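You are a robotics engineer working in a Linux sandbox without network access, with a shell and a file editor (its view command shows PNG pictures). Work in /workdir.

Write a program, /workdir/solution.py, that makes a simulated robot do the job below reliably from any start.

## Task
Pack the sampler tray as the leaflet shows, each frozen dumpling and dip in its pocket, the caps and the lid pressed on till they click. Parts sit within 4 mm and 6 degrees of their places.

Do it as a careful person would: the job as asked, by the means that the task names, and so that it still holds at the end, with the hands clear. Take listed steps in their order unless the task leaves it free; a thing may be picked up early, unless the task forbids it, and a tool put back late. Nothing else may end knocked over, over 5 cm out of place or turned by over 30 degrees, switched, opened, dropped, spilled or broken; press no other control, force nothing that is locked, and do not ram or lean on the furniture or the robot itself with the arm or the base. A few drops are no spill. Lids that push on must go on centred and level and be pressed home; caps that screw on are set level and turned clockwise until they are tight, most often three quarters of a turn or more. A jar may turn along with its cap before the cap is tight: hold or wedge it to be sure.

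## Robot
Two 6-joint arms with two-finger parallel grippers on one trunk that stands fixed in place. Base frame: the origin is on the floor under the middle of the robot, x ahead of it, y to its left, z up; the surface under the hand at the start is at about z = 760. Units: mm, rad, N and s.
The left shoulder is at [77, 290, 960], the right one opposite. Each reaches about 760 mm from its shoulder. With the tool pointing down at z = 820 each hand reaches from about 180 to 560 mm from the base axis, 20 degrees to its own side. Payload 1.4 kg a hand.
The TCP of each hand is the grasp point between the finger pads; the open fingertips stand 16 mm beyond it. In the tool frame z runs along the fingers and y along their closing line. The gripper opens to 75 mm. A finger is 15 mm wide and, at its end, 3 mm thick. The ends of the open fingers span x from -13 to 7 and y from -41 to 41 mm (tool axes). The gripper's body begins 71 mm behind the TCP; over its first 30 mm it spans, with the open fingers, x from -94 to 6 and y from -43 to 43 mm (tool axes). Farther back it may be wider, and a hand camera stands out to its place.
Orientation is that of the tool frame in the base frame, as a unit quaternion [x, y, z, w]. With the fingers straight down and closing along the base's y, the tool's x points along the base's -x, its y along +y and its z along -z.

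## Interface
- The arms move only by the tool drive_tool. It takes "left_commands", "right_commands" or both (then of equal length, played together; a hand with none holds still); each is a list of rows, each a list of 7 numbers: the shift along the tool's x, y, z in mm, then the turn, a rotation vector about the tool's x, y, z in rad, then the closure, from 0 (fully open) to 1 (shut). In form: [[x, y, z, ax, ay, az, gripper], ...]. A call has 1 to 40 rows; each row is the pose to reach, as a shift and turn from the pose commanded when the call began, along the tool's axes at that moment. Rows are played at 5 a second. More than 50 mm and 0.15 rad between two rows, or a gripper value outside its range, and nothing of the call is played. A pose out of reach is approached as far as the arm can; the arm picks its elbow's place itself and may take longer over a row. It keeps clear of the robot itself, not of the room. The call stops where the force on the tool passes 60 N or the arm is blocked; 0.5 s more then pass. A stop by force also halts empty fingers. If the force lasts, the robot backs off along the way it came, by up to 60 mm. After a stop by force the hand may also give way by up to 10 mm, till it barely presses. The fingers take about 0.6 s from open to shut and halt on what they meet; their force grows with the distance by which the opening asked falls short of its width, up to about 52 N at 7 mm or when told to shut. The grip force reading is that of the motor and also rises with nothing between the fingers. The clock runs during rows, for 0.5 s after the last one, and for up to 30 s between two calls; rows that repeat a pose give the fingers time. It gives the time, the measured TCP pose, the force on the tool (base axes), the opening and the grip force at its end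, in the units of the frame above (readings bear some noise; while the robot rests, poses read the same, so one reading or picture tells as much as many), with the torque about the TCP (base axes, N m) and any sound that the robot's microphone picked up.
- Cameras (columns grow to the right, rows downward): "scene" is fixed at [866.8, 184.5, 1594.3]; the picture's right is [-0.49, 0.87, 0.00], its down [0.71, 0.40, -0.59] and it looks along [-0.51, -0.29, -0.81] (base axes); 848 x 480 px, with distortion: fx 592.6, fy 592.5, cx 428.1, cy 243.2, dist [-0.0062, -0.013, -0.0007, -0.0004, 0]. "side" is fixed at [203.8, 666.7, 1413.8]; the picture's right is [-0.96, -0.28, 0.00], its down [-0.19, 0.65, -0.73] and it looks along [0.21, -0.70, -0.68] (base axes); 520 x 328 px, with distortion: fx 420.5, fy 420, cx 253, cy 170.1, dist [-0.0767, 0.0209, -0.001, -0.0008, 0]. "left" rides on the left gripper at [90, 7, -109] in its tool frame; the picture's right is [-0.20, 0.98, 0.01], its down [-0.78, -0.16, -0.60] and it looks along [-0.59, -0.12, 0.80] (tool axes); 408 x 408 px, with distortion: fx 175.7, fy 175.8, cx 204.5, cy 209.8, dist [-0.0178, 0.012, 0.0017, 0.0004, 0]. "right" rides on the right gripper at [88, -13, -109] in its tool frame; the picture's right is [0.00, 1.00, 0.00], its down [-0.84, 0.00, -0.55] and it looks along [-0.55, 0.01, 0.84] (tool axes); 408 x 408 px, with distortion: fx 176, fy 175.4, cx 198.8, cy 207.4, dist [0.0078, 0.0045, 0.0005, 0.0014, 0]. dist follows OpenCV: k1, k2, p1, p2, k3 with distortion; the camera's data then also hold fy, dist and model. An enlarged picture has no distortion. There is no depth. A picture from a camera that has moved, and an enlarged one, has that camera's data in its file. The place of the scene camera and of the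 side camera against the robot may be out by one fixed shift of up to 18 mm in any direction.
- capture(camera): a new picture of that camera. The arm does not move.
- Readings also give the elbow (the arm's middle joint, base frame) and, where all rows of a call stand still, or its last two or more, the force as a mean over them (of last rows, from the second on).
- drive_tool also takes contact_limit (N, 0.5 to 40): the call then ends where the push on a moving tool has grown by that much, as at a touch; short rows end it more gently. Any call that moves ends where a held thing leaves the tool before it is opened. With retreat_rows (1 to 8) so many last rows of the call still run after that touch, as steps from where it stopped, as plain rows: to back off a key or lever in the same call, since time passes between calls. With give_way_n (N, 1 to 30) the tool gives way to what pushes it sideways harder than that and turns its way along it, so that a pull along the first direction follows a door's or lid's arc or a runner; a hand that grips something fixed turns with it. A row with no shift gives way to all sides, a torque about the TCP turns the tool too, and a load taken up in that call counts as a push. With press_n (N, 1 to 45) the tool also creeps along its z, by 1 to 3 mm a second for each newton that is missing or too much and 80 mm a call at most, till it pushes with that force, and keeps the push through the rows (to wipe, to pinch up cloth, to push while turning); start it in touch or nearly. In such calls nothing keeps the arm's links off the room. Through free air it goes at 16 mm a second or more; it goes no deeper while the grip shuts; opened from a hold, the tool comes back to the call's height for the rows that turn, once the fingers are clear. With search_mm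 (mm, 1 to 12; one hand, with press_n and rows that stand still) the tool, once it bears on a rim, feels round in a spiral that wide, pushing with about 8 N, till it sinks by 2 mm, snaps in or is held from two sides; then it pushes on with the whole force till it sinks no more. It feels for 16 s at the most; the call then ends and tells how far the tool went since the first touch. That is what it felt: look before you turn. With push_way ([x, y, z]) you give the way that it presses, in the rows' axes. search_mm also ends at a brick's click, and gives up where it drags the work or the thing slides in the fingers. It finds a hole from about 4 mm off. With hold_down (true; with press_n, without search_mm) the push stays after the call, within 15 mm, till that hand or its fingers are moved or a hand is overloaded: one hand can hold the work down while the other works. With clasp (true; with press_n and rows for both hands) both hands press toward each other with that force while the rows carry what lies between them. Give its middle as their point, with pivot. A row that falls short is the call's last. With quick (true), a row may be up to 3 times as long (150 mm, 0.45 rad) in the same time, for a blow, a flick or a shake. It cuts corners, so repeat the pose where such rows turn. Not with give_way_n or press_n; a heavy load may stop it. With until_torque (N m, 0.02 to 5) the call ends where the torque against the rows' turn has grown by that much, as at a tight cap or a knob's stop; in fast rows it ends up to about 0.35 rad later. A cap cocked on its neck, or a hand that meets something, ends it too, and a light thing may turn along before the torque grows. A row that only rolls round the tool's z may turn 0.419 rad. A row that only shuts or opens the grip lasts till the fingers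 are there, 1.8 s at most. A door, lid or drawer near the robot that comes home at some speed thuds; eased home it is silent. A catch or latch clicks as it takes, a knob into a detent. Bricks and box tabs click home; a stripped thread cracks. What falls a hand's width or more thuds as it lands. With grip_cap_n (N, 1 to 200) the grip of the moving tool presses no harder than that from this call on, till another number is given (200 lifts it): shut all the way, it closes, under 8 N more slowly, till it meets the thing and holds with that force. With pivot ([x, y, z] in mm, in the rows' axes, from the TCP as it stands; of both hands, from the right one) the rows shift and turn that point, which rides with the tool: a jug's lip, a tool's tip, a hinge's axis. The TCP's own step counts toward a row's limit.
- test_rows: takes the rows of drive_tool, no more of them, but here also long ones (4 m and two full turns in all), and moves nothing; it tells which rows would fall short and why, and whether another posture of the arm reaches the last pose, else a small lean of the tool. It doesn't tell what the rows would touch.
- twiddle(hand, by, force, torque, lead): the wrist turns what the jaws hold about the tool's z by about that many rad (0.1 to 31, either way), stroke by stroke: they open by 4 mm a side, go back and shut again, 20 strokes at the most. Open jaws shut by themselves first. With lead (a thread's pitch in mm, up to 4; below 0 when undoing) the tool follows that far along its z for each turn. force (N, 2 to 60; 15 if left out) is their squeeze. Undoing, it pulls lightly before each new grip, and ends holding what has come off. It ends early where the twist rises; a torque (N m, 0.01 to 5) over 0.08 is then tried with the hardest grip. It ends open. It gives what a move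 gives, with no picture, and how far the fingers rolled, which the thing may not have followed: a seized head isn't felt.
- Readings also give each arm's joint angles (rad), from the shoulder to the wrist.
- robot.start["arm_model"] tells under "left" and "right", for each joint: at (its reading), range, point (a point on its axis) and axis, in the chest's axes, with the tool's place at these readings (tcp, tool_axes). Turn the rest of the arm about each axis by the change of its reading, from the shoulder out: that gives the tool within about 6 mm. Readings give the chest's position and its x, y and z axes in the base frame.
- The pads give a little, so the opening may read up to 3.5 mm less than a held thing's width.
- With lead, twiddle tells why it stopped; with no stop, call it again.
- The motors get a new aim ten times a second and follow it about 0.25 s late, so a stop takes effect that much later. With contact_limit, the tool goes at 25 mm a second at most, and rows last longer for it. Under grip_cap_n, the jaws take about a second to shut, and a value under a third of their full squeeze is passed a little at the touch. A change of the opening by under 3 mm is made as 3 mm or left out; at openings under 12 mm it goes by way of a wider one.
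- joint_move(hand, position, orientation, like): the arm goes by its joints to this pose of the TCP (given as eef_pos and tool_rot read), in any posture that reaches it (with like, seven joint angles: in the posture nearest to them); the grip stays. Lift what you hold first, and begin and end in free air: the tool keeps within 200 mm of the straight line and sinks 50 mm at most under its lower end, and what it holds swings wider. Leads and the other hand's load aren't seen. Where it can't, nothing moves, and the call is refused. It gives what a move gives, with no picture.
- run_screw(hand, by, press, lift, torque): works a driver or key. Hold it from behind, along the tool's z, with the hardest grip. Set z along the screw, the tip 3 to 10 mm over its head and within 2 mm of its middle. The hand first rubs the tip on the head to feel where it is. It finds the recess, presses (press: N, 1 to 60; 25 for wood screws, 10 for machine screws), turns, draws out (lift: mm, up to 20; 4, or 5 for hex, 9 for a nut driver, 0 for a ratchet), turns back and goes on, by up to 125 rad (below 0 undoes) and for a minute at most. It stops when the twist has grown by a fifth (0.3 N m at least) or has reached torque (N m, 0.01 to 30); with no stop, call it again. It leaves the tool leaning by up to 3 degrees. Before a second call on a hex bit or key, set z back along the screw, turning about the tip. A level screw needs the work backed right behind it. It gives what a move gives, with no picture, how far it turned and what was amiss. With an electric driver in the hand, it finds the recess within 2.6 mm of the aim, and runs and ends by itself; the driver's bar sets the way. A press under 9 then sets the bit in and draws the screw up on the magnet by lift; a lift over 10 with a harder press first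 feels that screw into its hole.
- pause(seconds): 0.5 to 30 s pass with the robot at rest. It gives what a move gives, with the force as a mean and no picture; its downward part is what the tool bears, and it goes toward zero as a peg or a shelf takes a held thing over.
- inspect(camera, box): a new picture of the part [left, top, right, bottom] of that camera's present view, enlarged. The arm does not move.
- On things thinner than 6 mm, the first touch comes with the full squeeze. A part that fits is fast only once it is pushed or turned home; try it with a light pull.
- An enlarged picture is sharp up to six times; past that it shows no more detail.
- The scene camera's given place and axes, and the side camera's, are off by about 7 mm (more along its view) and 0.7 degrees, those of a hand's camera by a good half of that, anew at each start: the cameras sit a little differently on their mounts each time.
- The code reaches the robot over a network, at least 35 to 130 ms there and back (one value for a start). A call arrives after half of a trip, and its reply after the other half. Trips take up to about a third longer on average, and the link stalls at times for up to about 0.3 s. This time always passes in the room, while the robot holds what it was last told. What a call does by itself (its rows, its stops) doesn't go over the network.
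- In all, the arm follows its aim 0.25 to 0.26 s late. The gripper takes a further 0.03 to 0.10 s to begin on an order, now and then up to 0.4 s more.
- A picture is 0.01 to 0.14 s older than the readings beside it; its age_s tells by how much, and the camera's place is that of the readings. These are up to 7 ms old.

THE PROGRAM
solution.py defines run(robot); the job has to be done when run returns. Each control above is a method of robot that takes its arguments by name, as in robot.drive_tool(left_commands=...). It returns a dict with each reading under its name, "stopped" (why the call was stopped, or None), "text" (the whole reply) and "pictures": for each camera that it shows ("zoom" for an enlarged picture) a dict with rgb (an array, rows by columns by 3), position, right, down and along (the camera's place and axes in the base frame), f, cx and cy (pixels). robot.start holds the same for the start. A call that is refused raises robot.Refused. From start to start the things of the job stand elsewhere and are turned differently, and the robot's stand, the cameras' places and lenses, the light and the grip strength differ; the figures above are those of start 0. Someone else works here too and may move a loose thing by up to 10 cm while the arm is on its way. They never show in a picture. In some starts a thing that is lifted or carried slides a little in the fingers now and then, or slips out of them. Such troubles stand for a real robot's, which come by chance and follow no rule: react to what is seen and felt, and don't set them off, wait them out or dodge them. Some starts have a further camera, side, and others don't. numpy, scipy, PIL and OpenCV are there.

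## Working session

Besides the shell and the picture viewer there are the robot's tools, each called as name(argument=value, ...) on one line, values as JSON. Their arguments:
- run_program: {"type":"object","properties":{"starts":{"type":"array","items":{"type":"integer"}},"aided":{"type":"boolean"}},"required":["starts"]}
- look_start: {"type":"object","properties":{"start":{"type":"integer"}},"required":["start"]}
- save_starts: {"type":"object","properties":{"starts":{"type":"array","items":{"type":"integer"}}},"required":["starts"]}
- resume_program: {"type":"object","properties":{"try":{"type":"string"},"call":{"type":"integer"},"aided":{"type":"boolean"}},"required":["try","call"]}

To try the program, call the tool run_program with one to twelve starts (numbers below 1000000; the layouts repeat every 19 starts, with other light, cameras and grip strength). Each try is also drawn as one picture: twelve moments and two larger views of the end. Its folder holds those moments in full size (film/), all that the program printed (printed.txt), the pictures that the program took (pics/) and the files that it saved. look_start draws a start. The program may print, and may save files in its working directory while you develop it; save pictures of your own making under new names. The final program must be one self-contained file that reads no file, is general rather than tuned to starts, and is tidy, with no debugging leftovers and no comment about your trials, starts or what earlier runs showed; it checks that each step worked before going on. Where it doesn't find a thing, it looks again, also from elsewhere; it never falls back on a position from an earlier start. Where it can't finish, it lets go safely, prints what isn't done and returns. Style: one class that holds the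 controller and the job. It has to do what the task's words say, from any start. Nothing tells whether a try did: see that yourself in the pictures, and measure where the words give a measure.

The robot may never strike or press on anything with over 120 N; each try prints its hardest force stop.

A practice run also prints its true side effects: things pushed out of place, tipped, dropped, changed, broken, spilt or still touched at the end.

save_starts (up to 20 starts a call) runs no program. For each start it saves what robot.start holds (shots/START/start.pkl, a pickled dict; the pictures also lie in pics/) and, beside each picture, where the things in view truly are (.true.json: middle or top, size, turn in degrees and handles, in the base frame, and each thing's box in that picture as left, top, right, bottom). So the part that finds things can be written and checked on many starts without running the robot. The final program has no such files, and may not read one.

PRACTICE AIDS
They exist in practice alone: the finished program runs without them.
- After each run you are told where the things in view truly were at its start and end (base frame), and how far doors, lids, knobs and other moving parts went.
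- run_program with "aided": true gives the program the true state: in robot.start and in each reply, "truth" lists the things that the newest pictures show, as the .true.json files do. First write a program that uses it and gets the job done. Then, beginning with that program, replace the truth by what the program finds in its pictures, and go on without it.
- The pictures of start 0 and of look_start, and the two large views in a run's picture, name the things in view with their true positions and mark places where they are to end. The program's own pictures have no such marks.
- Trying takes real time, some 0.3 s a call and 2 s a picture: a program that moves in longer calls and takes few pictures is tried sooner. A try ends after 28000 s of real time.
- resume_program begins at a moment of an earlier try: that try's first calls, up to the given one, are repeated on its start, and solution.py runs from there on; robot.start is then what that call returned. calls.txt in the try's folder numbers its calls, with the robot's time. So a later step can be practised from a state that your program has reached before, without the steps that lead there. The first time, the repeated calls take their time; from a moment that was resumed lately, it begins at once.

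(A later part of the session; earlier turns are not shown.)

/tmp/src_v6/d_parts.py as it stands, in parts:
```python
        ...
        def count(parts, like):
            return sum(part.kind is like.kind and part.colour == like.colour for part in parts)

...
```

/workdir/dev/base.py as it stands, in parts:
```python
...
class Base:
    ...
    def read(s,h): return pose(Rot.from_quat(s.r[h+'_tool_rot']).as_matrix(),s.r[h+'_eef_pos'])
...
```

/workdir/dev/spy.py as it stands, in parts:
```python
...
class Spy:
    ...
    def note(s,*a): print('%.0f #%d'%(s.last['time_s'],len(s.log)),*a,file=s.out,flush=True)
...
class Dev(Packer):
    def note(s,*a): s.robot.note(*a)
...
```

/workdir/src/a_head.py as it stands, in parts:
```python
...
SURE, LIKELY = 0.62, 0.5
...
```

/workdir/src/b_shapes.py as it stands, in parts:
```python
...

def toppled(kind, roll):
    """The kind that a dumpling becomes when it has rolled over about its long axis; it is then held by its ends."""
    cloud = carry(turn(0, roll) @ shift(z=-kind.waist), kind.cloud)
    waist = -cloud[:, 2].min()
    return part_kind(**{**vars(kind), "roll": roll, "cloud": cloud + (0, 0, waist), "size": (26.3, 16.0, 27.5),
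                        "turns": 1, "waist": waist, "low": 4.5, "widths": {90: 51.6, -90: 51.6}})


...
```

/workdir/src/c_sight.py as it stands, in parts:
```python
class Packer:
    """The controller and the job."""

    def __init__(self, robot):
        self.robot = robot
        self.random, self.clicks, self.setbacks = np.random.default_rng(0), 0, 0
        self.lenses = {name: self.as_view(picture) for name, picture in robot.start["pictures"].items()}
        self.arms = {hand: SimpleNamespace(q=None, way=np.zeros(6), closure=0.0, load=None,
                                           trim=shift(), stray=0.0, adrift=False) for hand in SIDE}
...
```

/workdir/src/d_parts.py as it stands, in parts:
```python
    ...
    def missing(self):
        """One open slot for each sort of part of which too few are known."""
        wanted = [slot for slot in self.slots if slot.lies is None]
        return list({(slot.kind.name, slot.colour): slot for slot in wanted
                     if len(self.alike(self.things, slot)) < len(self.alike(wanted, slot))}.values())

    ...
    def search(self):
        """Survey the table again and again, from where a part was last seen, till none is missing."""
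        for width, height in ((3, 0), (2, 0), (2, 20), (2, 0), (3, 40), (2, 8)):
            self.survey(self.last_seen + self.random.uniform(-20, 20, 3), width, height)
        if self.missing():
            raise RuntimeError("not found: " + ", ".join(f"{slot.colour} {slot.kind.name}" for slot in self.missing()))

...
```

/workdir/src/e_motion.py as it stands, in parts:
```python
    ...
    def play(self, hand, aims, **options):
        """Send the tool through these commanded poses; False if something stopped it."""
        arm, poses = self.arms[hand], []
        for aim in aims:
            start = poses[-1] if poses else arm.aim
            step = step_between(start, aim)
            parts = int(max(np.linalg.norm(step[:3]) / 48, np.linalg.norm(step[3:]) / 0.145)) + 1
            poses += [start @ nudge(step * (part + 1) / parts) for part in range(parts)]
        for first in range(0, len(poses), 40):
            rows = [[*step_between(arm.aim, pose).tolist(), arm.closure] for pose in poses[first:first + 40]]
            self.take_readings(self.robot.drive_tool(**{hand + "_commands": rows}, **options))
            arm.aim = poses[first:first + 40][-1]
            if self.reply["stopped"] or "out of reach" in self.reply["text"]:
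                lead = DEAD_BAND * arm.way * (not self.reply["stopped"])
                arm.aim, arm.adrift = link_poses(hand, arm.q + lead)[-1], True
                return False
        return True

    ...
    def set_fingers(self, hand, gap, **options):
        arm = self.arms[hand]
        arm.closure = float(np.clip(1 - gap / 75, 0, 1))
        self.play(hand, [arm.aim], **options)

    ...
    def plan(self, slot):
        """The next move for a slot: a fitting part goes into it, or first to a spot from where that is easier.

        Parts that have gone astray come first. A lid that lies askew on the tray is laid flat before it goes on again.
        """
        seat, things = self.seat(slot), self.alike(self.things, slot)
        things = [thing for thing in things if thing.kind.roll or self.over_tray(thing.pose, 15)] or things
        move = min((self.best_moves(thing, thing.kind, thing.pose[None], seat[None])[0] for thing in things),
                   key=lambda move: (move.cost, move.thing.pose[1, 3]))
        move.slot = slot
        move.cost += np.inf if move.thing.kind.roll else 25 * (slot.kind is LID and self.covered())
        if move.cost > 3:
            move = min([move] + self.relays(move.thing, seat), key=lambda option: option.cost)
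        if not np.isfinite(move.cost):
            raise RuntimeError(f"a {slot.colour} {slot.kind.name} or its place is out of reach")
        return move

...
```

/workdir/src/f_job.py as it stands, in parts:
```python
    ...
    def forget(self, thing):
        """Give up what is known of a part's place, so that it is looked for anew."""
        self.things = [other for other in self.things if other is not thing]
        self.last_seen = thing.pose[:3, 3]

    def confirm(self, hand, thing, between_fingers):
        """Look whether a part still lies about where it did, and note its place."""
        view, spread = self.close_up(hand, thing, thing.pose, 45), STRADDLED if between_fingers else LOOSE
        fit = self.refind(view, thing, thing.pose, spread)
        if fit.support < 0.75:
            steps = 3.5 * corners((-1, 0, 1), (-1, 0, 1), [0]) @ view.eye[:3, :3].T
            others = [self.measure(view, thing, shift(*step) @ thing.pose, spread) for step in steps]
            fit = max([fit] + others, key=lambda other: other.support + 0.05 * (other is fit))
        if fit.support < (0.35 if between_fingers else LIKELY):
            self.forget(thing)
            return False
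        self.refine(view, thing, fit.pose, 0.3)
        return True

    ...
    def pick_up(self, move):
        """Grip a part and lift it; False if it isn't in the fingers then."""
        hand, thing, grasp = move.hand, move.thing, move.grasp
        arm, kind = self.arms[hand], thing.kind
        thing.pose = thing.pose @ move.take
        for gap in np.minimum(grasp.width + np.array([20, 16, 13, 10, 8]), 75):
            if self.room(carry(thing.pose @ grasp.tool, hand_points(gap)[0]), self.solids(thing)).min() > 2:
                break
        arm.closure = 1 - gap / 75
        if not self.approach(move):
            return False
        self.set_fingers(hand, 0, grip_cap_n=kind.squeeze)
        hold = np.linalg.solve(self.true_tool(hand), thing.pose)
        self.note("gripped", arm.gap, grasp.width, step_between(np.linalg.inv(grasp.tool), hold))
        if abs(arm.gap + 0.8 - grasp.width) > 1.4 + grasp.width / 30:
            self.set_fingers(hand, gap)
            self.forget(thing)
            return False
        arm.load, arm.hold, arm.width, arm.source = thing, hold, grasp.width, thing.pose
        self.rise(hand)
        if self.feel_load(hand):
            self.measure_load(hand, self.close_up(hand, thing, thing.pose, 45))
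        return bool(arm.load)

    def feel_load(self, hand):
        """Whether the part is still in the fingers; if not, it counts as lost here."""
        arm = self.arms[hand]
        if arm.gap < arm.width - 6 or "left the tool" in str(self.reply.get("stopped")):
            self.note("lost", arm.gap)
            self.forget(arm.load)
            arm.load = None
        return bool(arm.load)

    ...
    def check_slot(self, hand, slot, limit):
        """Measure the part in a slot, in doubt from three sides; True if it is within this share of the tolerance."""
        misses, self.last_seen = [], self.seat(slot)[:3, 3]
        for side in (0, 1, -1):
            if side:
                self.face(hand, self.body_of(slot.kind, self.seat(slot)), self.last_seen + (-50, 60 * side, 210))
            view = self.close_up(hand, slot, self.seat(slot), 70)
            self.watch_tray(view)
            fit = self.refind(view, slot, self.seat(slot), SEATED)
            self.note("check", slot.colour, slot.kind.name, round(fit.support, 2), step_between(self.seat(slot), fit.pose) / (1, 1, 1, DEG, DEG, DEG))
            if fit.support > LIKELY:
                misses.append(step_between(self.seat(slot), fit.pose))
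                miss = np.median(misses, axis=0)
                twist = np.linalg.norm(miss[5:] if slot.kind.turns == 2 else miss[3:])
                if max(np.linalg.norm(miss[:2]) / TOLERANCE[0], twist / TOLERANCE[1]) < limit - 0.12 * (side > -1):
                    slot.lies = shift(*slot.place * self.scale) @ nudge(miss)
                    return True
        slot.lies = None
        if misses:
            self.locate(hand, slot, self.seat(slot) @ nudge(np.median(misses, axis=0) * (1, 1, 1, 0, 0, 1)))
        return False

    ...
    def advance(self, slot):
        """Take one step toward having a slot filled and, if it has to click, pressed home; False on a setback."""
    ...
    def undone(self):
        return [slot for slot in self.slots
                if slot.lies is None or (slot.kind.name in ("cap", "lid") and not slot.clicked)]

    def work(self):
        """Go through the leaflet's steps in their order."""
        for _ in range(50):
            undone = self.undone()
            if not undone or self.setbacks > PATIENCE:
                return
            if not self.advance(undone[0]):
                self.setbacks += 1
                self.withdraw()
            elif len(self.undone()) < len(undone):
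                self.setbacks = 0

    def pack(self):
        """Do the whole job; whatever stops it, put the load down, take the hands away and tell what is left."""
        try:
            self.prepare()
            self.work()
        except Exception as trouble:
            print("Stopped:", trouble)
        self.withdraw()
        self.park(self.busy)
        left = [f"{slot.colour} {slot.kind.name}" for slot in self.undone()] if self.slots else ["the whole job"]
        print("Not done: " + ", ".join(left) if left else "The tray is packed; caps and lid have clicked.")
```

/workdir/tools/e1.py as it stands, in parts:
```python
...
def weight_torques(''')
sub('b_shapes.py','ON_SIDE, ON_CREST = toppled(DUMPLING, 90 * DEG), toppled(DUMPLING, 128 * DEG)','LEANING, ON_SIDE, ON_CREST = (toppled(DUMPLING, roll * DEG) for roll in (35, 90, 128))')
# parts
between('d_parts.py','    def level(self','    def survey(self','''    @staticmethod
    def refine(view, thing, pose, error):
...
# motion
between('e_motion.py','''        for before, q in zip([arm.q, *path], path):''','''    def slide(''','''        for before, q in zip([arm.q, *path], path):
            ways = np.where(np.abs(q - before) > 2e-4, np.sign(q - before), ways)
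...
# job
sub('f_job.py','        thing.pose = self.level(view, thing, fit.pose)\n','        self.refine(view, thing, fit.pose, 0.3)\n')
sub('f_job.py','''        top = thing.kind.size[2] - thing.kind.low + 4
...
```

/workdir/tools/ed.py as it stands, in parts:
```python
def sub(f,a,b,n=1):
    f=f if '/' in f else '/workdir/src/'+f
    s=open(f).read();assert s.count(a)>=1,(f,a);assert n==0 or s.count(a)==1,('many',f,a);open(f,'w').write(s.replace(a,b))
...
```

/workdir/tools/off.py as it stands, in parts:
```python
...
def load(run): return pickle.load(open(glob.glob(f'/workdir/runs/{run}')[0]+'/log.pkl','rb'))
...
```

View /workdir/runs/032_start209/film.png

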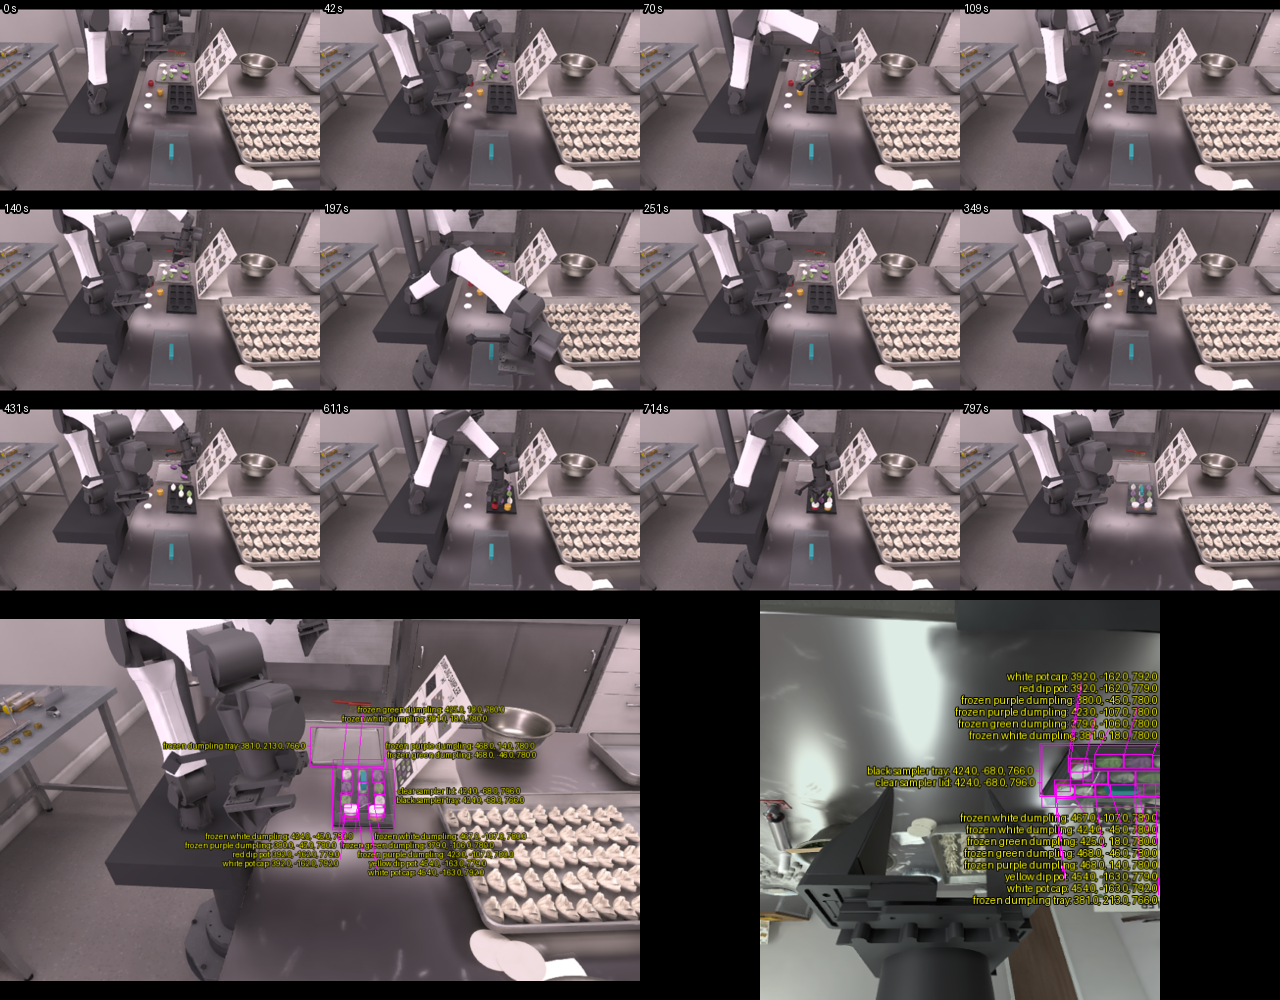

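```bash
cd /workdir/runs/032_start209; awk '{d=$2-p; p=$2; printf "%s:%s%.1f ", $1, substr($4,1,1), d} END{print ""}' calls.txt | tr ' ' '\n' | head -445 | awk -F: '{printf (NR%10==1? "%s:%s ":"%.0s%s "), $1,$2}'; echo
```

```text
1:d3.4 d2.6 i0.1 d3.6 d3.4 i0.1 d2.5 i0.1 d4.5 d3.3 11:i0.0 d3.6 i0.1 d3.6 i0.0 d2.6 i0.1 d2.5 i0.1 d2.1 21:i0.1 d3.1 i0.1 d3.0 i0.1 d3.5 i0.1 d2.7 i0.1 d3.3 31:i0.1 i0.1 i0.2 i0.1 i0.1 i0.1 i0.1 d3.0 d3.7 i0.1 41:d4.4 i0.1 d3.2 i0.1 d3.7 i0.1 d3.0 i0.1 d2.5 i0.1 51:d2.8 i0.1 d3.5 i0.1 d5.1 i0.1 d2.8 i0.1 d2.5 i0.1 61:d3.4 i0.1 d2.5 i0.1 d1.9 i0.1 d2.3 i0.1 d2.5 i0.1 71:d4.1 d3.0 i0.1 d2.6 i0.1 d2.3 i0.1 d2.3 i0.1 d2.5 81:i0.1 d3.1 i0.1 d2.5 i0.1 d2.1 i0.2 d2.5 i0.1 d2.5 91:i0.1 d2.5 i0.1 d3.3 i0.0 d2.3 i0.1 d1.9 i0.1 d2.3 101:i0.2 d3.6 i0.1 d4.0 i0.1 d2.5 i0.1 d2.5 i0.1 d3.9 111:d3.6 i0.1 d3.0 i0.1 d3.0 i0.1 d3.3 i0.2 d3.1 i0.1 121:d3.2 i0.1 d2.5 i0.0 d3.0 i0.1 d2.1 i0.1 d2.6 i0.1 131:d2.3 i0.1 d2.5 i0.1 d2.3 i0.1 d3.3 d3.0 i0.1 d3.1 141:i0.1 d2.4 i0.1 d2.4 i0.1 d2.3 i0.1 d3.0 i0.1 d3.1 151:i0.1 d2.5 i0.1 d2.2 i0.1 d4.1 i0.1 d2.3 i0.2 d2.3 161:i0.1 d2.9 i0.1 d2.5 i0.1 d2.7 i0.1 d2.4 i0.1 d2.9 171:i0.1 d2.7 i0.1 d3.2 d3.5 i0.1 d2.7 i0.1 d2.5 i0.1 181:d3.5 d3.0 i0.1 d1.6 d1.0 i0.2 d1.6 d1.0 d1.0 d0.8 191:i0.1 d2.4 d1.8 i0.1 d3.7 i0.1 d1.7 i0.1 d1.1 d1.0 201:d1.0 d1.0 d1.0 d1.4 d1.0 d1.6 i0.1 d3.9 i0.1 d1.6 211:d1.0 i0.1 d1.6 d0.8 i0.1 d2.5 d1.8 i0.1 d3.1 i0.0 221:d1.7 i0.1 d1.1 d1.4 d0.8 d1.6 i0.1 d4.5 i0.1 d1.4 231:i0.1 d1.6 d0.7 i0.1 d2.3 d1.8 i0.1 d4.1 i0.0 d1.7 241:i0.1 d1.5 d1.0 d1.6 i0.1 d9.6 d4.6 i0.1 d1.5 i0.1 251:d1.5 d1.0 d0.8 i0.0 d2.3 d1.8 i0.1 d2.6 i0.1 d1.9 261:i0.1 d1.2 d1.0 d1.0 d1.0 d1.0 d1.0 d1.0 d1.0 d1.5 271:d1.4 d1.6 i0.1 d4.8 d4.0 i0.1 d1.4 i0.2 d1.4 d0.8 281:i0.1 d2.4 d1.8 i0.1 d2.6 i0.1 d1.7 i0.2 d1.1 d1.0 291:d1.0 d1.0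 d1.4 d0.8 d1.6 i0.1 d3.9 i0.1 d1.7 i0.1 301:d1.4 d0.8 i0.1 d2.5 d1.8 i0.1 d3.7 i0.1 d1.7 i0.1 311:d1.1 d1.0 d1.0 d1.4 d1.0 d1.6 i0.1 d8.7 i0.1 d1.5 321:d1.0 i0.1 d1.5 d1.0 d0.8 i0.1 d2.3 d1.8 i0.1 d3.4 331:i0.1 d1.7 i0.1 d1.5 d1.0 d1.0 d1.4 d1.0 d1.6 i0.0 341:d9.3 i0.1 d1.5 i0.1 d1.5 d0.8 i0.1 d2.2 d1.8 i0.1 351:d3.7 d1.6 d1.4 d1.1 d1.0 d1.6 d1.4 d4.5 d4.4 i0.1 361:d1.5 i0.1 d1.4 d0.8 i0.1 d2.2 d1.8 i0.1 d2.0 i0.2 371:d2.0 i0.1 d1.3 d1.0 d1.4 d1.0 d1.6 i0.1 d4.7 d3.6 381:i0.2 d1.4 i0.1 d1.5 d0.8 i0.1 d2.7 d1.9 i0.0 d3.1 391:i0.0 d1.8 i0.1 d1.8 d0.9 d1.6 i0.1 d4.5 d3.9 i0.1 401:d1.4 i0.1 d1.4 d0.8 i0.1 d2.2 d1.8 i0.1 d3.3 i0.1 411:d2.0 i0.1 d1.4 d1.0 d1.0 d1.0 d1.4 d1.0 d1.6 i0.1 421:d3.6 i0.1 d1.5 i0.1 d1.2 d0.8 i0.1 d2.3 d1.8 i0.1 431:d2.8 i0.1 d2.1 i0.1 d1.5 d1.0 d1.0 d1.0 d0.9 d1.4 441:d1.0 d1.6 i0.1 d2.7 i0.1 
```

```bash
cd /workdir; cp solution.py /tmp/final_032.py; cp -r src /tmp/src_v10; cat > solution.py <<'E'
def run(robot):
    print(robot.start["stopped"]); print(robot.start["text"])
    robot.capture(camera="scene"); robot.capture(camera="right")
E
```

```text
(no output)
```

resume_program(try="032_start209", call=529, aided=false)

```text
start 209: the program ran to its end; ended at 724 s after 2 calls; force stops 1, the hardest at 60 N; side effects: none; picture: runs/033_start209/film.png
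truly, at the start (base frame, mm): black sampler tray middle [424.0, -68.0, 766.0], turned -91.0 degrees; frozen white dumpling middle [309.0, 284.0, 779.0], turned -177.0 degrees; frozen white dumpling middle [381.0, 213.0, 779.0], turned 171.0 degrees; frozen white dumpling middle [326.0, 187.0, 779.0], turned -72.0 degrees; frozen green dumpling middle [460.0, 202.0, 779.0], turned 166.0 degrees; frozen green dumpling middle [366.0, 151.0, 779.0], turned 94.0 degrees; frozen green dumpling middle [320.0, 122.0, 779.0], turned 70.0 degrees; frozen purple dumpling middle [434.0, 308.0, 779.0], turned -1.0 degrees; frozen purple dumpling middle [381.0, 266.0, 779.0], turned 149.0 degrees; frozen purple dumpling middle [447.0, 140.0, 779.0], turned 145.0 degrees; red dip pot middle [247.0, 62.0, 774.0], turned -147.0 degrees; yellow dip pot middle [307.0, -27.0, 774.0], turned -32.0 degrees; white pot cap middle [246.0, -51.0, 765.0], turned -85.0 degrees; white pot cap middle [251.0, -149.0, 765.0], turned -86.0 degrees; clear sampler lid middle [375.0, -466.0, 791.0], turned -90.0 degrees; frozen dumpling tray middle [381.0, 213.0, 766.0], turned -90.0 degrees
truly, at the end (base frame, mm): black sampler tray middle [424.0, -68.0, 766.0], turned -91.0 degrees; frozen white dumpling middle [381.0, 18.0, 780.0], turned 89.0 degrees; frozen white dumpling middle [467.0, -107.0, 780.0], turned 88.0 degrees; frozen white dumpling middle [424.0, -45.0, 780.0], turned -91.0 degrees; frozen green dumpling middle [379.0, -106.0, 780.0], turned 90.0 degrees; frozen green dumpling middle [425.0, 18.0, 780.0], turned 90.0 degrees; frozen green dumpling middle [468.0, -46.0, 780.0], turned 89.0 degrees; frozen purple dumpling middle [423.0, -107.0, 780.0], turned -91.0 degrees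; frozen purple dumpling middle [468.0, 14.0, 780.0], turned 90.0 degrees; frozen purple dumpling middle [380.0, -45.0, 780.0], turned 89.0 degrees; red dip pot middle [392.0, -162.0, 779.0], turned -159.0 degrees; yellow dip pot middle [454.0, -163.0, 779.0], turned 18.0 degrees; white pot cap middle [392.0, -162.0, 792.0], turned -160.0 degrees; white pot cap middle [454.0, -163.0, 792.0], turned -117.0 degrees; clear sampler lid middle [375.0, -466.0, 791.0], turned -90.0 degrees; dumpling middle [640.0, -163.0, 772.0]
None
time_s: 723.7
left_eef_pos: [234.6, 449.0, 997.8]
left_tool_rot: [-0.045, 0.992, -0.008, 0.122]
left_wrist_force: [0.2, 0.6, -0.4]
left_ft_torque: [-0.01, 0.0, -0.01]
left_finger_gap: 39.3
left_grip_force: 0.1
left_joint angles: [-0.717, -0.19, 0.0, 1.911, 1.239, 1.407, -0.611]
left_elbow: [37.1, 279.9, 1219.2]
right_eef_pos: [427.5, -104.5, 889.5]
right_tool_rot: [0.22, 0.974, -0.023, -0.038]
right_wrist_force: [-0.5, 0.2, -0.2]
right_ft_torque: [0.02, -0.01, 0.02]
right_finger_gap: 74.3
right_grip_force: 0.1
right_joint angles: [0.407, 0.822, 0.0, 1.042, 1.367, 1.564, 0.852]
right_elbow: [256.2, -216.0, 1139.8]
right joints allow a turn about the tool's z of: [1.222, -2.967]
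chest position: [0.2, -0.2, 960.0]
chest axes: [[1.0, 0.0, 0.0], [0.0, 1.0, 0.0], [0.0, 0.0, 1.0]]
stops so far: 1, the hardest at 60 N
```

resume_program(try="032_start209", call=526, aided=false)

```text
start 209: the program ran to its end; ended at 718 s after 2 calls; force stops 1, the hardest at 60 N; side effects: chilli cap is still touched; picture: runs/034_start209/film.png
truly, at the start (base frame, mm): black sampler tray middle [424.0, -68.0, 766.0], turned -91.0 degrees; frozen white dumpling middle [309.0, 284.0, 779.0], turned -177.0 degrees; frozen white dumpling middle [381.0, 213.0, 779.0], turned 171.0 degrees; frozen white dumpling middle [326.0, 187.0, 779.0], turned -72.0 degrees; frozen green dumpling middle [460.0, 202.0, 779.0], turned 166.0 degrees; frozen green dumpling middle [366.0, 151.0, 779.0], turned 94.0 degrees; frozen green dumpling middle [320.0, 122.0, 779.0], turned 70.0 degrees; frozen purple dumpling middle [434.0, 308.0, 779.0], turned -1.0 degrees; frozen purple dumpling middle [381.0, 266.0, 779.0], turned 149.0 degrees; frozen purple dumpling middle [447.0, 140.0, 779.0], turned 145.0 degrees; red dip pot middle [247.0, 62.0, 774.0], turned -147.0 degrees; yellow dip pot middle [307.0, -27.0, 774.0], turned -32.0 degrees; white pot cap middle [246.0, -51.0, 765.0], turned -85.0 degrees; white pot cap middle [251.0, -149.0, 765.0], turned -86.0 degrees; clear sampler lid middle [375.0, -466.0, 791.0], turned -90.0 degrees; frozen dumpling tray middle [381.0, 213.0, 766.0], turned -90.0 degrees
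truly, at the end (base frame, mm): black sampler tray middle [424.0, -68.0, 766.0], turned -91.0 degrees; frozen white dumpling middle [381.0, 18.0, 780.0], turned 89.0 degrees; frozen white dumpling middle [467.0, -107.0, 780.0], turned 88.0 degrees; frozen white dumpling middle [424.0, -45.0, 780.0], turned -91.0 degrees; frozen green dumpling middle [379.0, -106.0, 780.0], turned 90.0 degrees; frozen green dumpling middle [425.0, 18.0, 780.0], turned 90.0 degrees; frozen green dumpling middle [468.0, -46.0, 780.0], turned 89.0 degrees; frozen purple dumpling middle [423.0, -107.0, 780.0], turned -91.0 degrees; frozen purple dumpling middle [468.0, 14.0, 780.0], turned 90.0 degrees; frozen purple dumpling middle [380.0, -45.0, 780.0], turned 89.0 degrees; red dip pot middle [392.0, -162.0, 778.0], turned -159.0 degrees; yellow dip pot middle [454.0, -163.0, 779.0], turned 18.0 degrees; white pot cap middle [392.0, -162.0, 791.0], turned -160.0 degrees; white pot cap middle [454.0, -163.0, 792.0], turned -117.0 degrees; clear sampler lid middle [375.0, -466.0, 791.0], turned -90.0 degrees; dumpling middle [640.0, -163.0, 772.0]
stopped in row 5 (right hand): the force on the tool passed its limit at 60 N (the readings are from after the stop); the commanded pose is now the measured one
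time_s: 717.8
left_eef_pos: [234.6, 449.1, 997.8]
left_tool_rot: [-0.045, 0.992, -0.008, 0.122]
left_wrist_force: [0.3, 0.7, -0.4]
left_ft_torque: [-0.02, 0.0, -0.01]
left_finger_gap: 39.3
left_grip_force: 0.1
left_joint angles: [-0.717, -0.19, 0.0, 1.911, 1.239, 1.408, -0.611]
left_elbow: [37.1, 279.9, 1219.2]
right_eef_pos: [391.7, -156.6, 813.9]
right_tool_rot: [-0.33, 0.936, 0.044, 0.11]
right_wrist_force: [-0.4, 0.2, 4.0]
right_ft_torque: [-0.01, 0.0, 0.01]
right_finger_gap: 0.0
right_grip_force: 0.1
right_joint angles: [0.407, 0.463, 0.0, 1.929, 0.524, 1.497, -0.265]
right_elbow: [187.2, -246.0, 1195.8]
right joints allow a turn about the tool's z of: [2.443, -1.745]
chest position: [0.2, -0.2, 960.0]
chest axes: [[1.0, 0.0, 0.0001], [0.0, 1.0, 0.0], [-0.0001, 0.0, 1.0]]
heard: snap
stops so far: 1, the hardest at 60 N
stopped in row 5 (right hand): the force on the tool passed its limit at 60 N (the readings are from after the stop); the commanded pose is now the measured one
```

```bash
cd /workdir; cp /tmp/final_032.py solution.py; python - <<'E'
import glob,re
tot=0
for f in sorted(glob.glob('runs/*/notes.txt')):
    L=open(f).read().split('\n');step=None;out=[]
    n=sum(' gripped ' in l for l in L)
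    if n>=12: tot+=1
    for i,l in enumerate(L):
        if ' STEP ' in l: step=' '.join(l.split()[3:])
        if re.search(r' lost ',l):
            g=max([j for j in range(i) if ' gripped ' in L[j]] or [0])
            out.append(step+'(+%d)'%(int(l.split()[1][1:])-int(L[g].split()[1][1:])) if step else '?')
    if out: print(f.split('/')[1],out)
print(tot)
E
```

```text
012_start37 ['3 green dumpling(+1)']
017_start11 ['0 white dumpling(+3)', '1 white dumpling(+1)']
017_start48 ['0 white dumpling(+3)', '0 white dumpling(+1)']
017_start9 ['3 green dumpling(+3)']
019_start11 ['4 green dumpling(+5)']
019_start26 ['0 white dumpling(+1)']
019_start40 ['1 white dumpling(+1)', '1 white dumpling(+1)']
019_start48 ['7 purple dumpling(+1)']
022_start40 ['1 white dumpling(+1)', '1 white dumpling(+1)']
025_start48 ['7 purple dumpling(+5)']
026_start71 ['0 white dumpling(+5)']
030_start83 ['1 white dumpling(+1)']
030_start84 ['5 green dumpling(+13)']
031_start103 ['4 green dumpling(+1)']
031_start86 ['2 white dumpling(+1)', '2 white dumpling(+1)']
031_start91 ['0 white dumpling(+1)', '13 teal lid(+5)']
69
```

```bash
cd /workdir; cat tools/fin.py; python - <<'E'
import pickle
L=pickle.load(open('runs/031_start85/log.pkl','rb'))
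T=[e['truth'] for e in L['log'] if e.get('truth')][-1]
for t in T[:3]: print(t)
E
ls runs/032_start200/film | head -30 | tr '\n' ' '
```

```text
from off import *
for d in sorted(glob.glob('/workdir/runs/%03d_*'%int(sys.argv[1]))):
    L=pickle.load(open(d+'/log.pkl','rb'));R={}
    for e in L['log']:
        if e['kind']!='pic' or not e['truth']: continue
        T=[t for t in e['truth'] if 'tilt' in t];tr=[t for t in T if 'black' in t['name']]
        if not tr: continue
        tr=tr[0];s=e['state'][4];F=shift(*tr['centre'][:2])@turn(2,e['state'][3])
        for t in T:
            p=np.linalg.solve(F,shift(*t['centre'][:2]))[:2,3]
            if t['name'].endswith('dumpling'):
                m=p-np.array(LONG_POCKETS)*s;i=np.linalg.norm(m,axis=1).argmin()
                if np.linalg.norm(m[i])<15: R[i]='%4.1f/%d%s'%(np.linalg.norm(m[i]),abs((t['yaw']-tr['yaw']+90)%180-90),'t%d'%t['tilt'] if t['tilt']>2 else '')
    n=open(d+'/notes.txt').read();print(d[-7:],'%.3f'%s,' '.join(R.get(i,'  -  ') for i in range(9)),'setb',n.count('SETBACK'),'lost',n.count(' lost '))
{'name': 'black sampler tray', 'centre': [505.0, -233.0, 759.0], 'size': [257.0, 153.0, 12.0], 'yaw': -107.0, 'tilt': 0, 'foot_top_z': [753.0, 765.0]}
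{'name': 'frozen white dumpling', 'centre': [487.0, -137.0, 773.0], 'size': [54.0, 27.0, 31.0], 'yaw': -107.0, 'tilt': 0, 'foot_top_z': [758.0, 789.0]}
{'name': 'frozen white dumpling', 'centre': [537.0, -284.0, 773.0], 'size': [54.0, 27.0, 31.0], 'yaw': -107.0, 'tilt': 0, 'foot_top_z': [758.0, 789.0]}
00_0s.png 01_40s.png 02_75s.png 03_114s.png 04_164s.png 05_235s.png 06_330s.png 07_468s.png 08_642s.png 09_753s.png 10_884s.png 11_999s.png 
```

```bash
cd /workdir; python - <<'E'
import glob,re,numpy as np
rows=[]
for f in sorted(glob.glob('runs/03[01]*/notes.txt')):
    L=open(f).read().split('\n')
    for i,l in enumerate(L):
        m=re.search(r'check_slot_(\w+)dumpling sup ([\d.]+).*fit-true \[(.*?)\] yaw (-?\d+)',l)
        if m and ' check ' in L[i+1]:
            v=np.array(re.search(r'\[(.*)\]',L[i+1]).group(1).split(),float)
            rows.append((f[5:17],l.split()[1],m[1],float(m[2]),np.array(m[3].split(),float),int(m[4]),v))
e=np.array([r[5] for r in rows if r[3]>.5]);print(len(e),'yaw err hist',np.bincount(np.abs(e)))
p=np.array([np.linalg.norm(r[4][:2]) for r in rows if r[3]>.5]);print('xy err pct',np.percentile(p,[50,90,99,100]).round(1))
y=np.array([abs(r[6][5]) for r in rows if r[3]>.5]);print('meas yaw hist',np.bincount(y.astype(int)))
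o=np.array([np.hypot(*r[6][:2]) for r in rows if r[3]>.5]);print('meas off hist .5mm',np.bincount((o*2).astype(int)))
for r in rows:
    if abs(r[6][5]-r[5])>3.5 or abs(r[6][5])>3.5 or abs(r[5])>2: print(r[0],r[1],r[2],r[3],'meas yaw %.1f true %.1f'%(r[6][5],r[6][5]-r[5]),r[6][:2])
E
```

```text
526 yaw err hist [371 144   9   0   1   1]
xy err pct [0.6 1.2 2.1 2.6]
meas yaw hist [385  78  23  13  13   8   1   1   1   0   2   1]
meas off hist .5mm [ 56 120 146  95  51  40  12   3   3]
030_start81/ #249 white 1.04 meas yaw -5.5 true -4.5 [1.1  0.58]
030_start81/ #252 white 1.05 meas yaw -5.4 true -4.4 [1.09 0.52]
030_start81/ #255 white 1.02 meas yaw -5.2 true -5.2 [1.15 0.16]
030_start83/ #250 white 0.87 meas yaw 2.0 true 4.0 [-1.72 -1.19]
030_start84/ #246 white 0.96 meas yaw 10.5 true 11.5 [ 2.58 -1.08]
030_start84/ #249 white 1.05 meas yaw 10.7 true 11.7 [ 3.67 -1.1 ]
030_start84/ #252 white 1.06 meas yaw 11.2 true 11.2 [ 4.25 -1.14]
030_start84/ #713 white 1.06 meas yaw 4.0 true 3.0 [ 3.44 -2.2 ]
030_start84/ #716 white 1.04 meas yaw 3.6 true 3.6 [ 3.42 -1.98]
030_start84/ #719 white 1.05 meas yaw 3.9 true 3.9 [ 3.54 -2.04]
030_start84/ #731 green 0.72 meas yaw 5.0 true 4.0 [-0.54  0.16]
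030_start84/ #734 green 0.72 meas yaw 4.5 true 4.5 [-0.77  0.2 ]
030_start84/ #765 green 0.85 meas yaw 4.9 true 4.9 [-0.62  0.1 ]
030_start84/ #768 green 0.72 meas yaw 4.8 true 4.8 [-0.63  0.09]
030_start84/ #771 green 0.89 meas yaw 4.9 true 3.9 [-0.46 -0.03]
031_start100 #434 purple 0.83 meas yaw -3.7 true -3.7 [-1.45  1.44]
031_start100 #595 white 0.88 meas yaw 2.9 true 3.9 [0.41 1.19]
031_start100 #603 purple 0.74 meas yaw -3.6 true -3.6 [-1.23  1.39]
031_start102 #206 white 0.94 meas yaw -5.4 true -3.4 [-0.61  1.64]
031_start102 #209 white 0.82 meas yaw -3.8 true -3.8 [-0.83  0.65]
031_start102 #212 white 0.96 meas yaw -4.4 true -3.4 [0.45 1.2 ]
031_start103 #258 green 0.62 meas yaw 6.0 true 8.0 [-2.35 -1.68]
031_start103 #261 green 0.72 meas yaw 7.7 true 7.7 [-0.25 -1.85]
031_start103 #264 green 0.55 meas yaw 8.3 true 7.3 [-0.85 -2.43]
031_start103 #717 green 0.66 meas yaw 4.2 true 0.2 [-0.04  0.48]
031_start110 #733 purple 0.86 meas yaw -4.5 true 0.5 [ 0.42 -0.31]
031_start87/ #214 white 1.06 meas yaw -5.7 true -4.7 [ 0.85 -1.48]
031_start87/ #217 white 0.95 meas yaw -5.8 true -4.8 [ 0.16 -1.69]
031_start87/ #220 white 1.07 meas yaw -5.6 true -5.6 [ 0.39 -1.61]
031_start88/ #160 white 0.96 meas yaw 4.7 true 2.7 [2.21 1.78]
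031_start88/ #601 white 0.93 meas yaw 3.6 true 4.6 [0.83 1.2 ]
031_start89/ #274 green 0.61 meas yaw 1.8 true 3.8 [-0.39 -0.11]
031_start89/ #532 green 0.65 meas yaw 2.5 true 3.5 [ 1.13 -0.53]
031_start91/ #364 white 0.97 meas yaw -3.7 true -3.7 [1.14 1.68]
031_start91/ #744 white 0.96 meas yaw -4.1 true -5.1 [2.09 1.47]
031_start91/ #779 white 0.94 meas yaw -4.0 true -5.0 [2.16 1.4 ]
031_start91/ #810 white 0.9 meas yaw -4.1 true -5.1 [2.18 1.25]
031_start91/ #912 white 0.98 meas yaw -4.3 true -4.3 [1.94 1.42]
```

```bash
cd /workdir/tools; python - <<'E'
from ed import *
sub('b_shapes.py','''def toppled(kind, roll):''','''def label(part):
    return f"{part.colour} {part.kind.name}"


def toppled(kind, roll):''')
sub('d_parts.py','''", ".join(f"{slot.colour} {slot.kind.name}" for slot in self.missing()))''','''", ".join(map(label, self.missing())))''')
sub('e_motion.py','''f"a {slot.colour} {slot.kind.name} or its''','''f"a {label(slot)} or its''')
sub('e_motion.py','''            if self.reply["stopped"] or "out of reach" in self.reply["text"]:
''','''            if self.reply["stopped"] or "out of reach" in self.reply["text"]:
                print("A move fell short:", self.reply["stopped"] or "out of reach")
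''')
sub('f_job.py','''            self.note("lost", arm.gap)
''','''            self.note("lost", arm.gap)
            print(f"A {label(arm.load)} slipped out of the fingers.")
''')
sub('f_job.py','''        if fit.support < (0.35 if between_fingers else LIKELY):
''','''        if fit.support < (0.35 if between_fingers else LIKELY):
            print(f"A {label(thing)} isn't where it was last seen.")
''')
sub('f_job.py','''            self.set_fingers(hand, gap)
            self.forget(thing)
''','''            print(f"The fingers didn't close squarely on a {label(thing)}.")
            self.set_fingers(hand, gap)
            self.forget(thing)
''')
sub('f_job.py','''            if not self.advance(undone[0]):
''','''            if not self.advance(undone[0]):
                print(f"The step for a {label(undone[0])} has to be repeated.")
''')
sub('f_job.py','''[f"{slot.colour} {slot.kind.name}" for slot in self.undone()]''','''[label(slot) for slot in self.undone()]''')
sub('f_job.py','''        slot.lies = None
        if misses:''','''        print(f"A {label(slot)} doesn't sit well enough in its place.")
        slot.lies = None
        if misses:''')
E
sh mk.sh final; cd ..; python /tmp/unused.py; awk 'length>120' solution.py | wc -l; diff /tmp/final_032.py solution.py; grep -n -B2 -A2 "^    # [A-Z]" solution.py | head -60
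```

```text
never called __init__
attrs set()
kw {None}
0
343a344,347
> def label(part):
>     return f"{part.colour} {part.kind.name}"
> 
> 
971c975
<             raise RuntimeError("not found: " + ", ".join(f"{slot.colour} {slot.kind.name}" for slot in self.missing()))
---
>             raise RuntimeError("not found: " + ", ".join(map(label, self.missing())))
1049a1054
>                 print("A move fell short:", self.reply["stopped"] or "out of reach")
1336c1341
<             raise RuntimeError(f"a {slot.colour} {slot.kind.name} or its place is out of reach")
---
>             raise RuntimeError(f"a {label(slot)} or its place is out of reach")
1361a1367
>             print(f"A {label(thing)} isn't where it was last seen.")
1400a1407
>             print(f"The fingers didn't close squarely on a {label(thing)}.")
1413a1421
>             print(f"A {label(arm.load)} slipped out of the fingers.")
1547a1556
>         print(f"A {label(slot)} doesn't sit well enough in its place.")
1696a1706
>                 print(f"The step for a {label(undone[0])} has to be repeated.")
1711c1721
<         left = [f"{slot.colour} {slot.kind.name}" for slot in self.undone()] if self.slots else ["the whole job"]
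---
>         left = [label(slot) for slot in self.undone()] if self.slots else ["the whole job"]
432-                arm.load.pose = self.true_tool(hand) @ arm.hold
433-
434:    # Calibration
435-
436-    def tool_at(self, hand, q, way, state, torques=None):
--
502-        self.prior, self.sightings = (self.state, self.spread), []
503-
504:    # Pictures
505-
506-    @staticmethod
--
582-        return view.guides[colour]
583-
584:    # Finding outlines
585-
586-    def tray_outline(self, eye):
--
781-
782-
783:    # Finding parts
784-
785-    def everything(self):
--
975-            raise RuntimeError("not found: " + ", ".join(map(label, self.missing())))
976-
977:    # The leaflet
978-
979-    def fit_leaflet(self, view, places, yaws):
--
1030-        raise RuntimeError("the leaflet could not be read")
1031-
1032:    # Moving
1033-
1034-    def readings_for(self, hand, tool):
--
1213-        return self.look(hand, points, margin)
1214-
1215:    # Planning
1216-
1217-    def leaflet_solid(self):
--
1346-
1347-
1348:    # Handling
1349-
1350-    def close_up(self, hand, part, pose, margin):
--
1619-            self.lay_aside(self.busy, arm.source)
1620-
1621:    # The job
1622-
1623-    def sight_fingers(self, hand):
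```

```bash
cd /workdir; python - <<'E'
import glob,re
for f in ['src/c_sight.py','src/d_parts.py','src/e_motion.py']:
    s=open(f).read().strip('\n'); open(f,'w').write(s+'\n\n')
s=open('src/f_job.py').read().lstrip('\n'); open('src/f_job.py','w').write(s)
E
sh tools/mk.sh final; python - <<'E'
import re
s=open('/workdir/solution.py').read()
print('double blanks inside class:',len(re.findall(r'\n\n\n +\S',s)),'triple:',s.count('\n\n\n\n'),'trailing ws:',len(re.findall(r' +\n',s)), repr(s[-60:]))
i=s.index('class Packer'); print(repr(s[i-30:i+15]))
E
wc -l solution.py
```

```text
double blanks inside class: 0 triple: 0 trailing ws: 0 ' have clicked.")\n\n\ndef run(robot):\n    Packer(robot).pack()\n'
' for roll in (35, 90, 128))\n\n\nclass Packer:\n '
1724 solution.py
```

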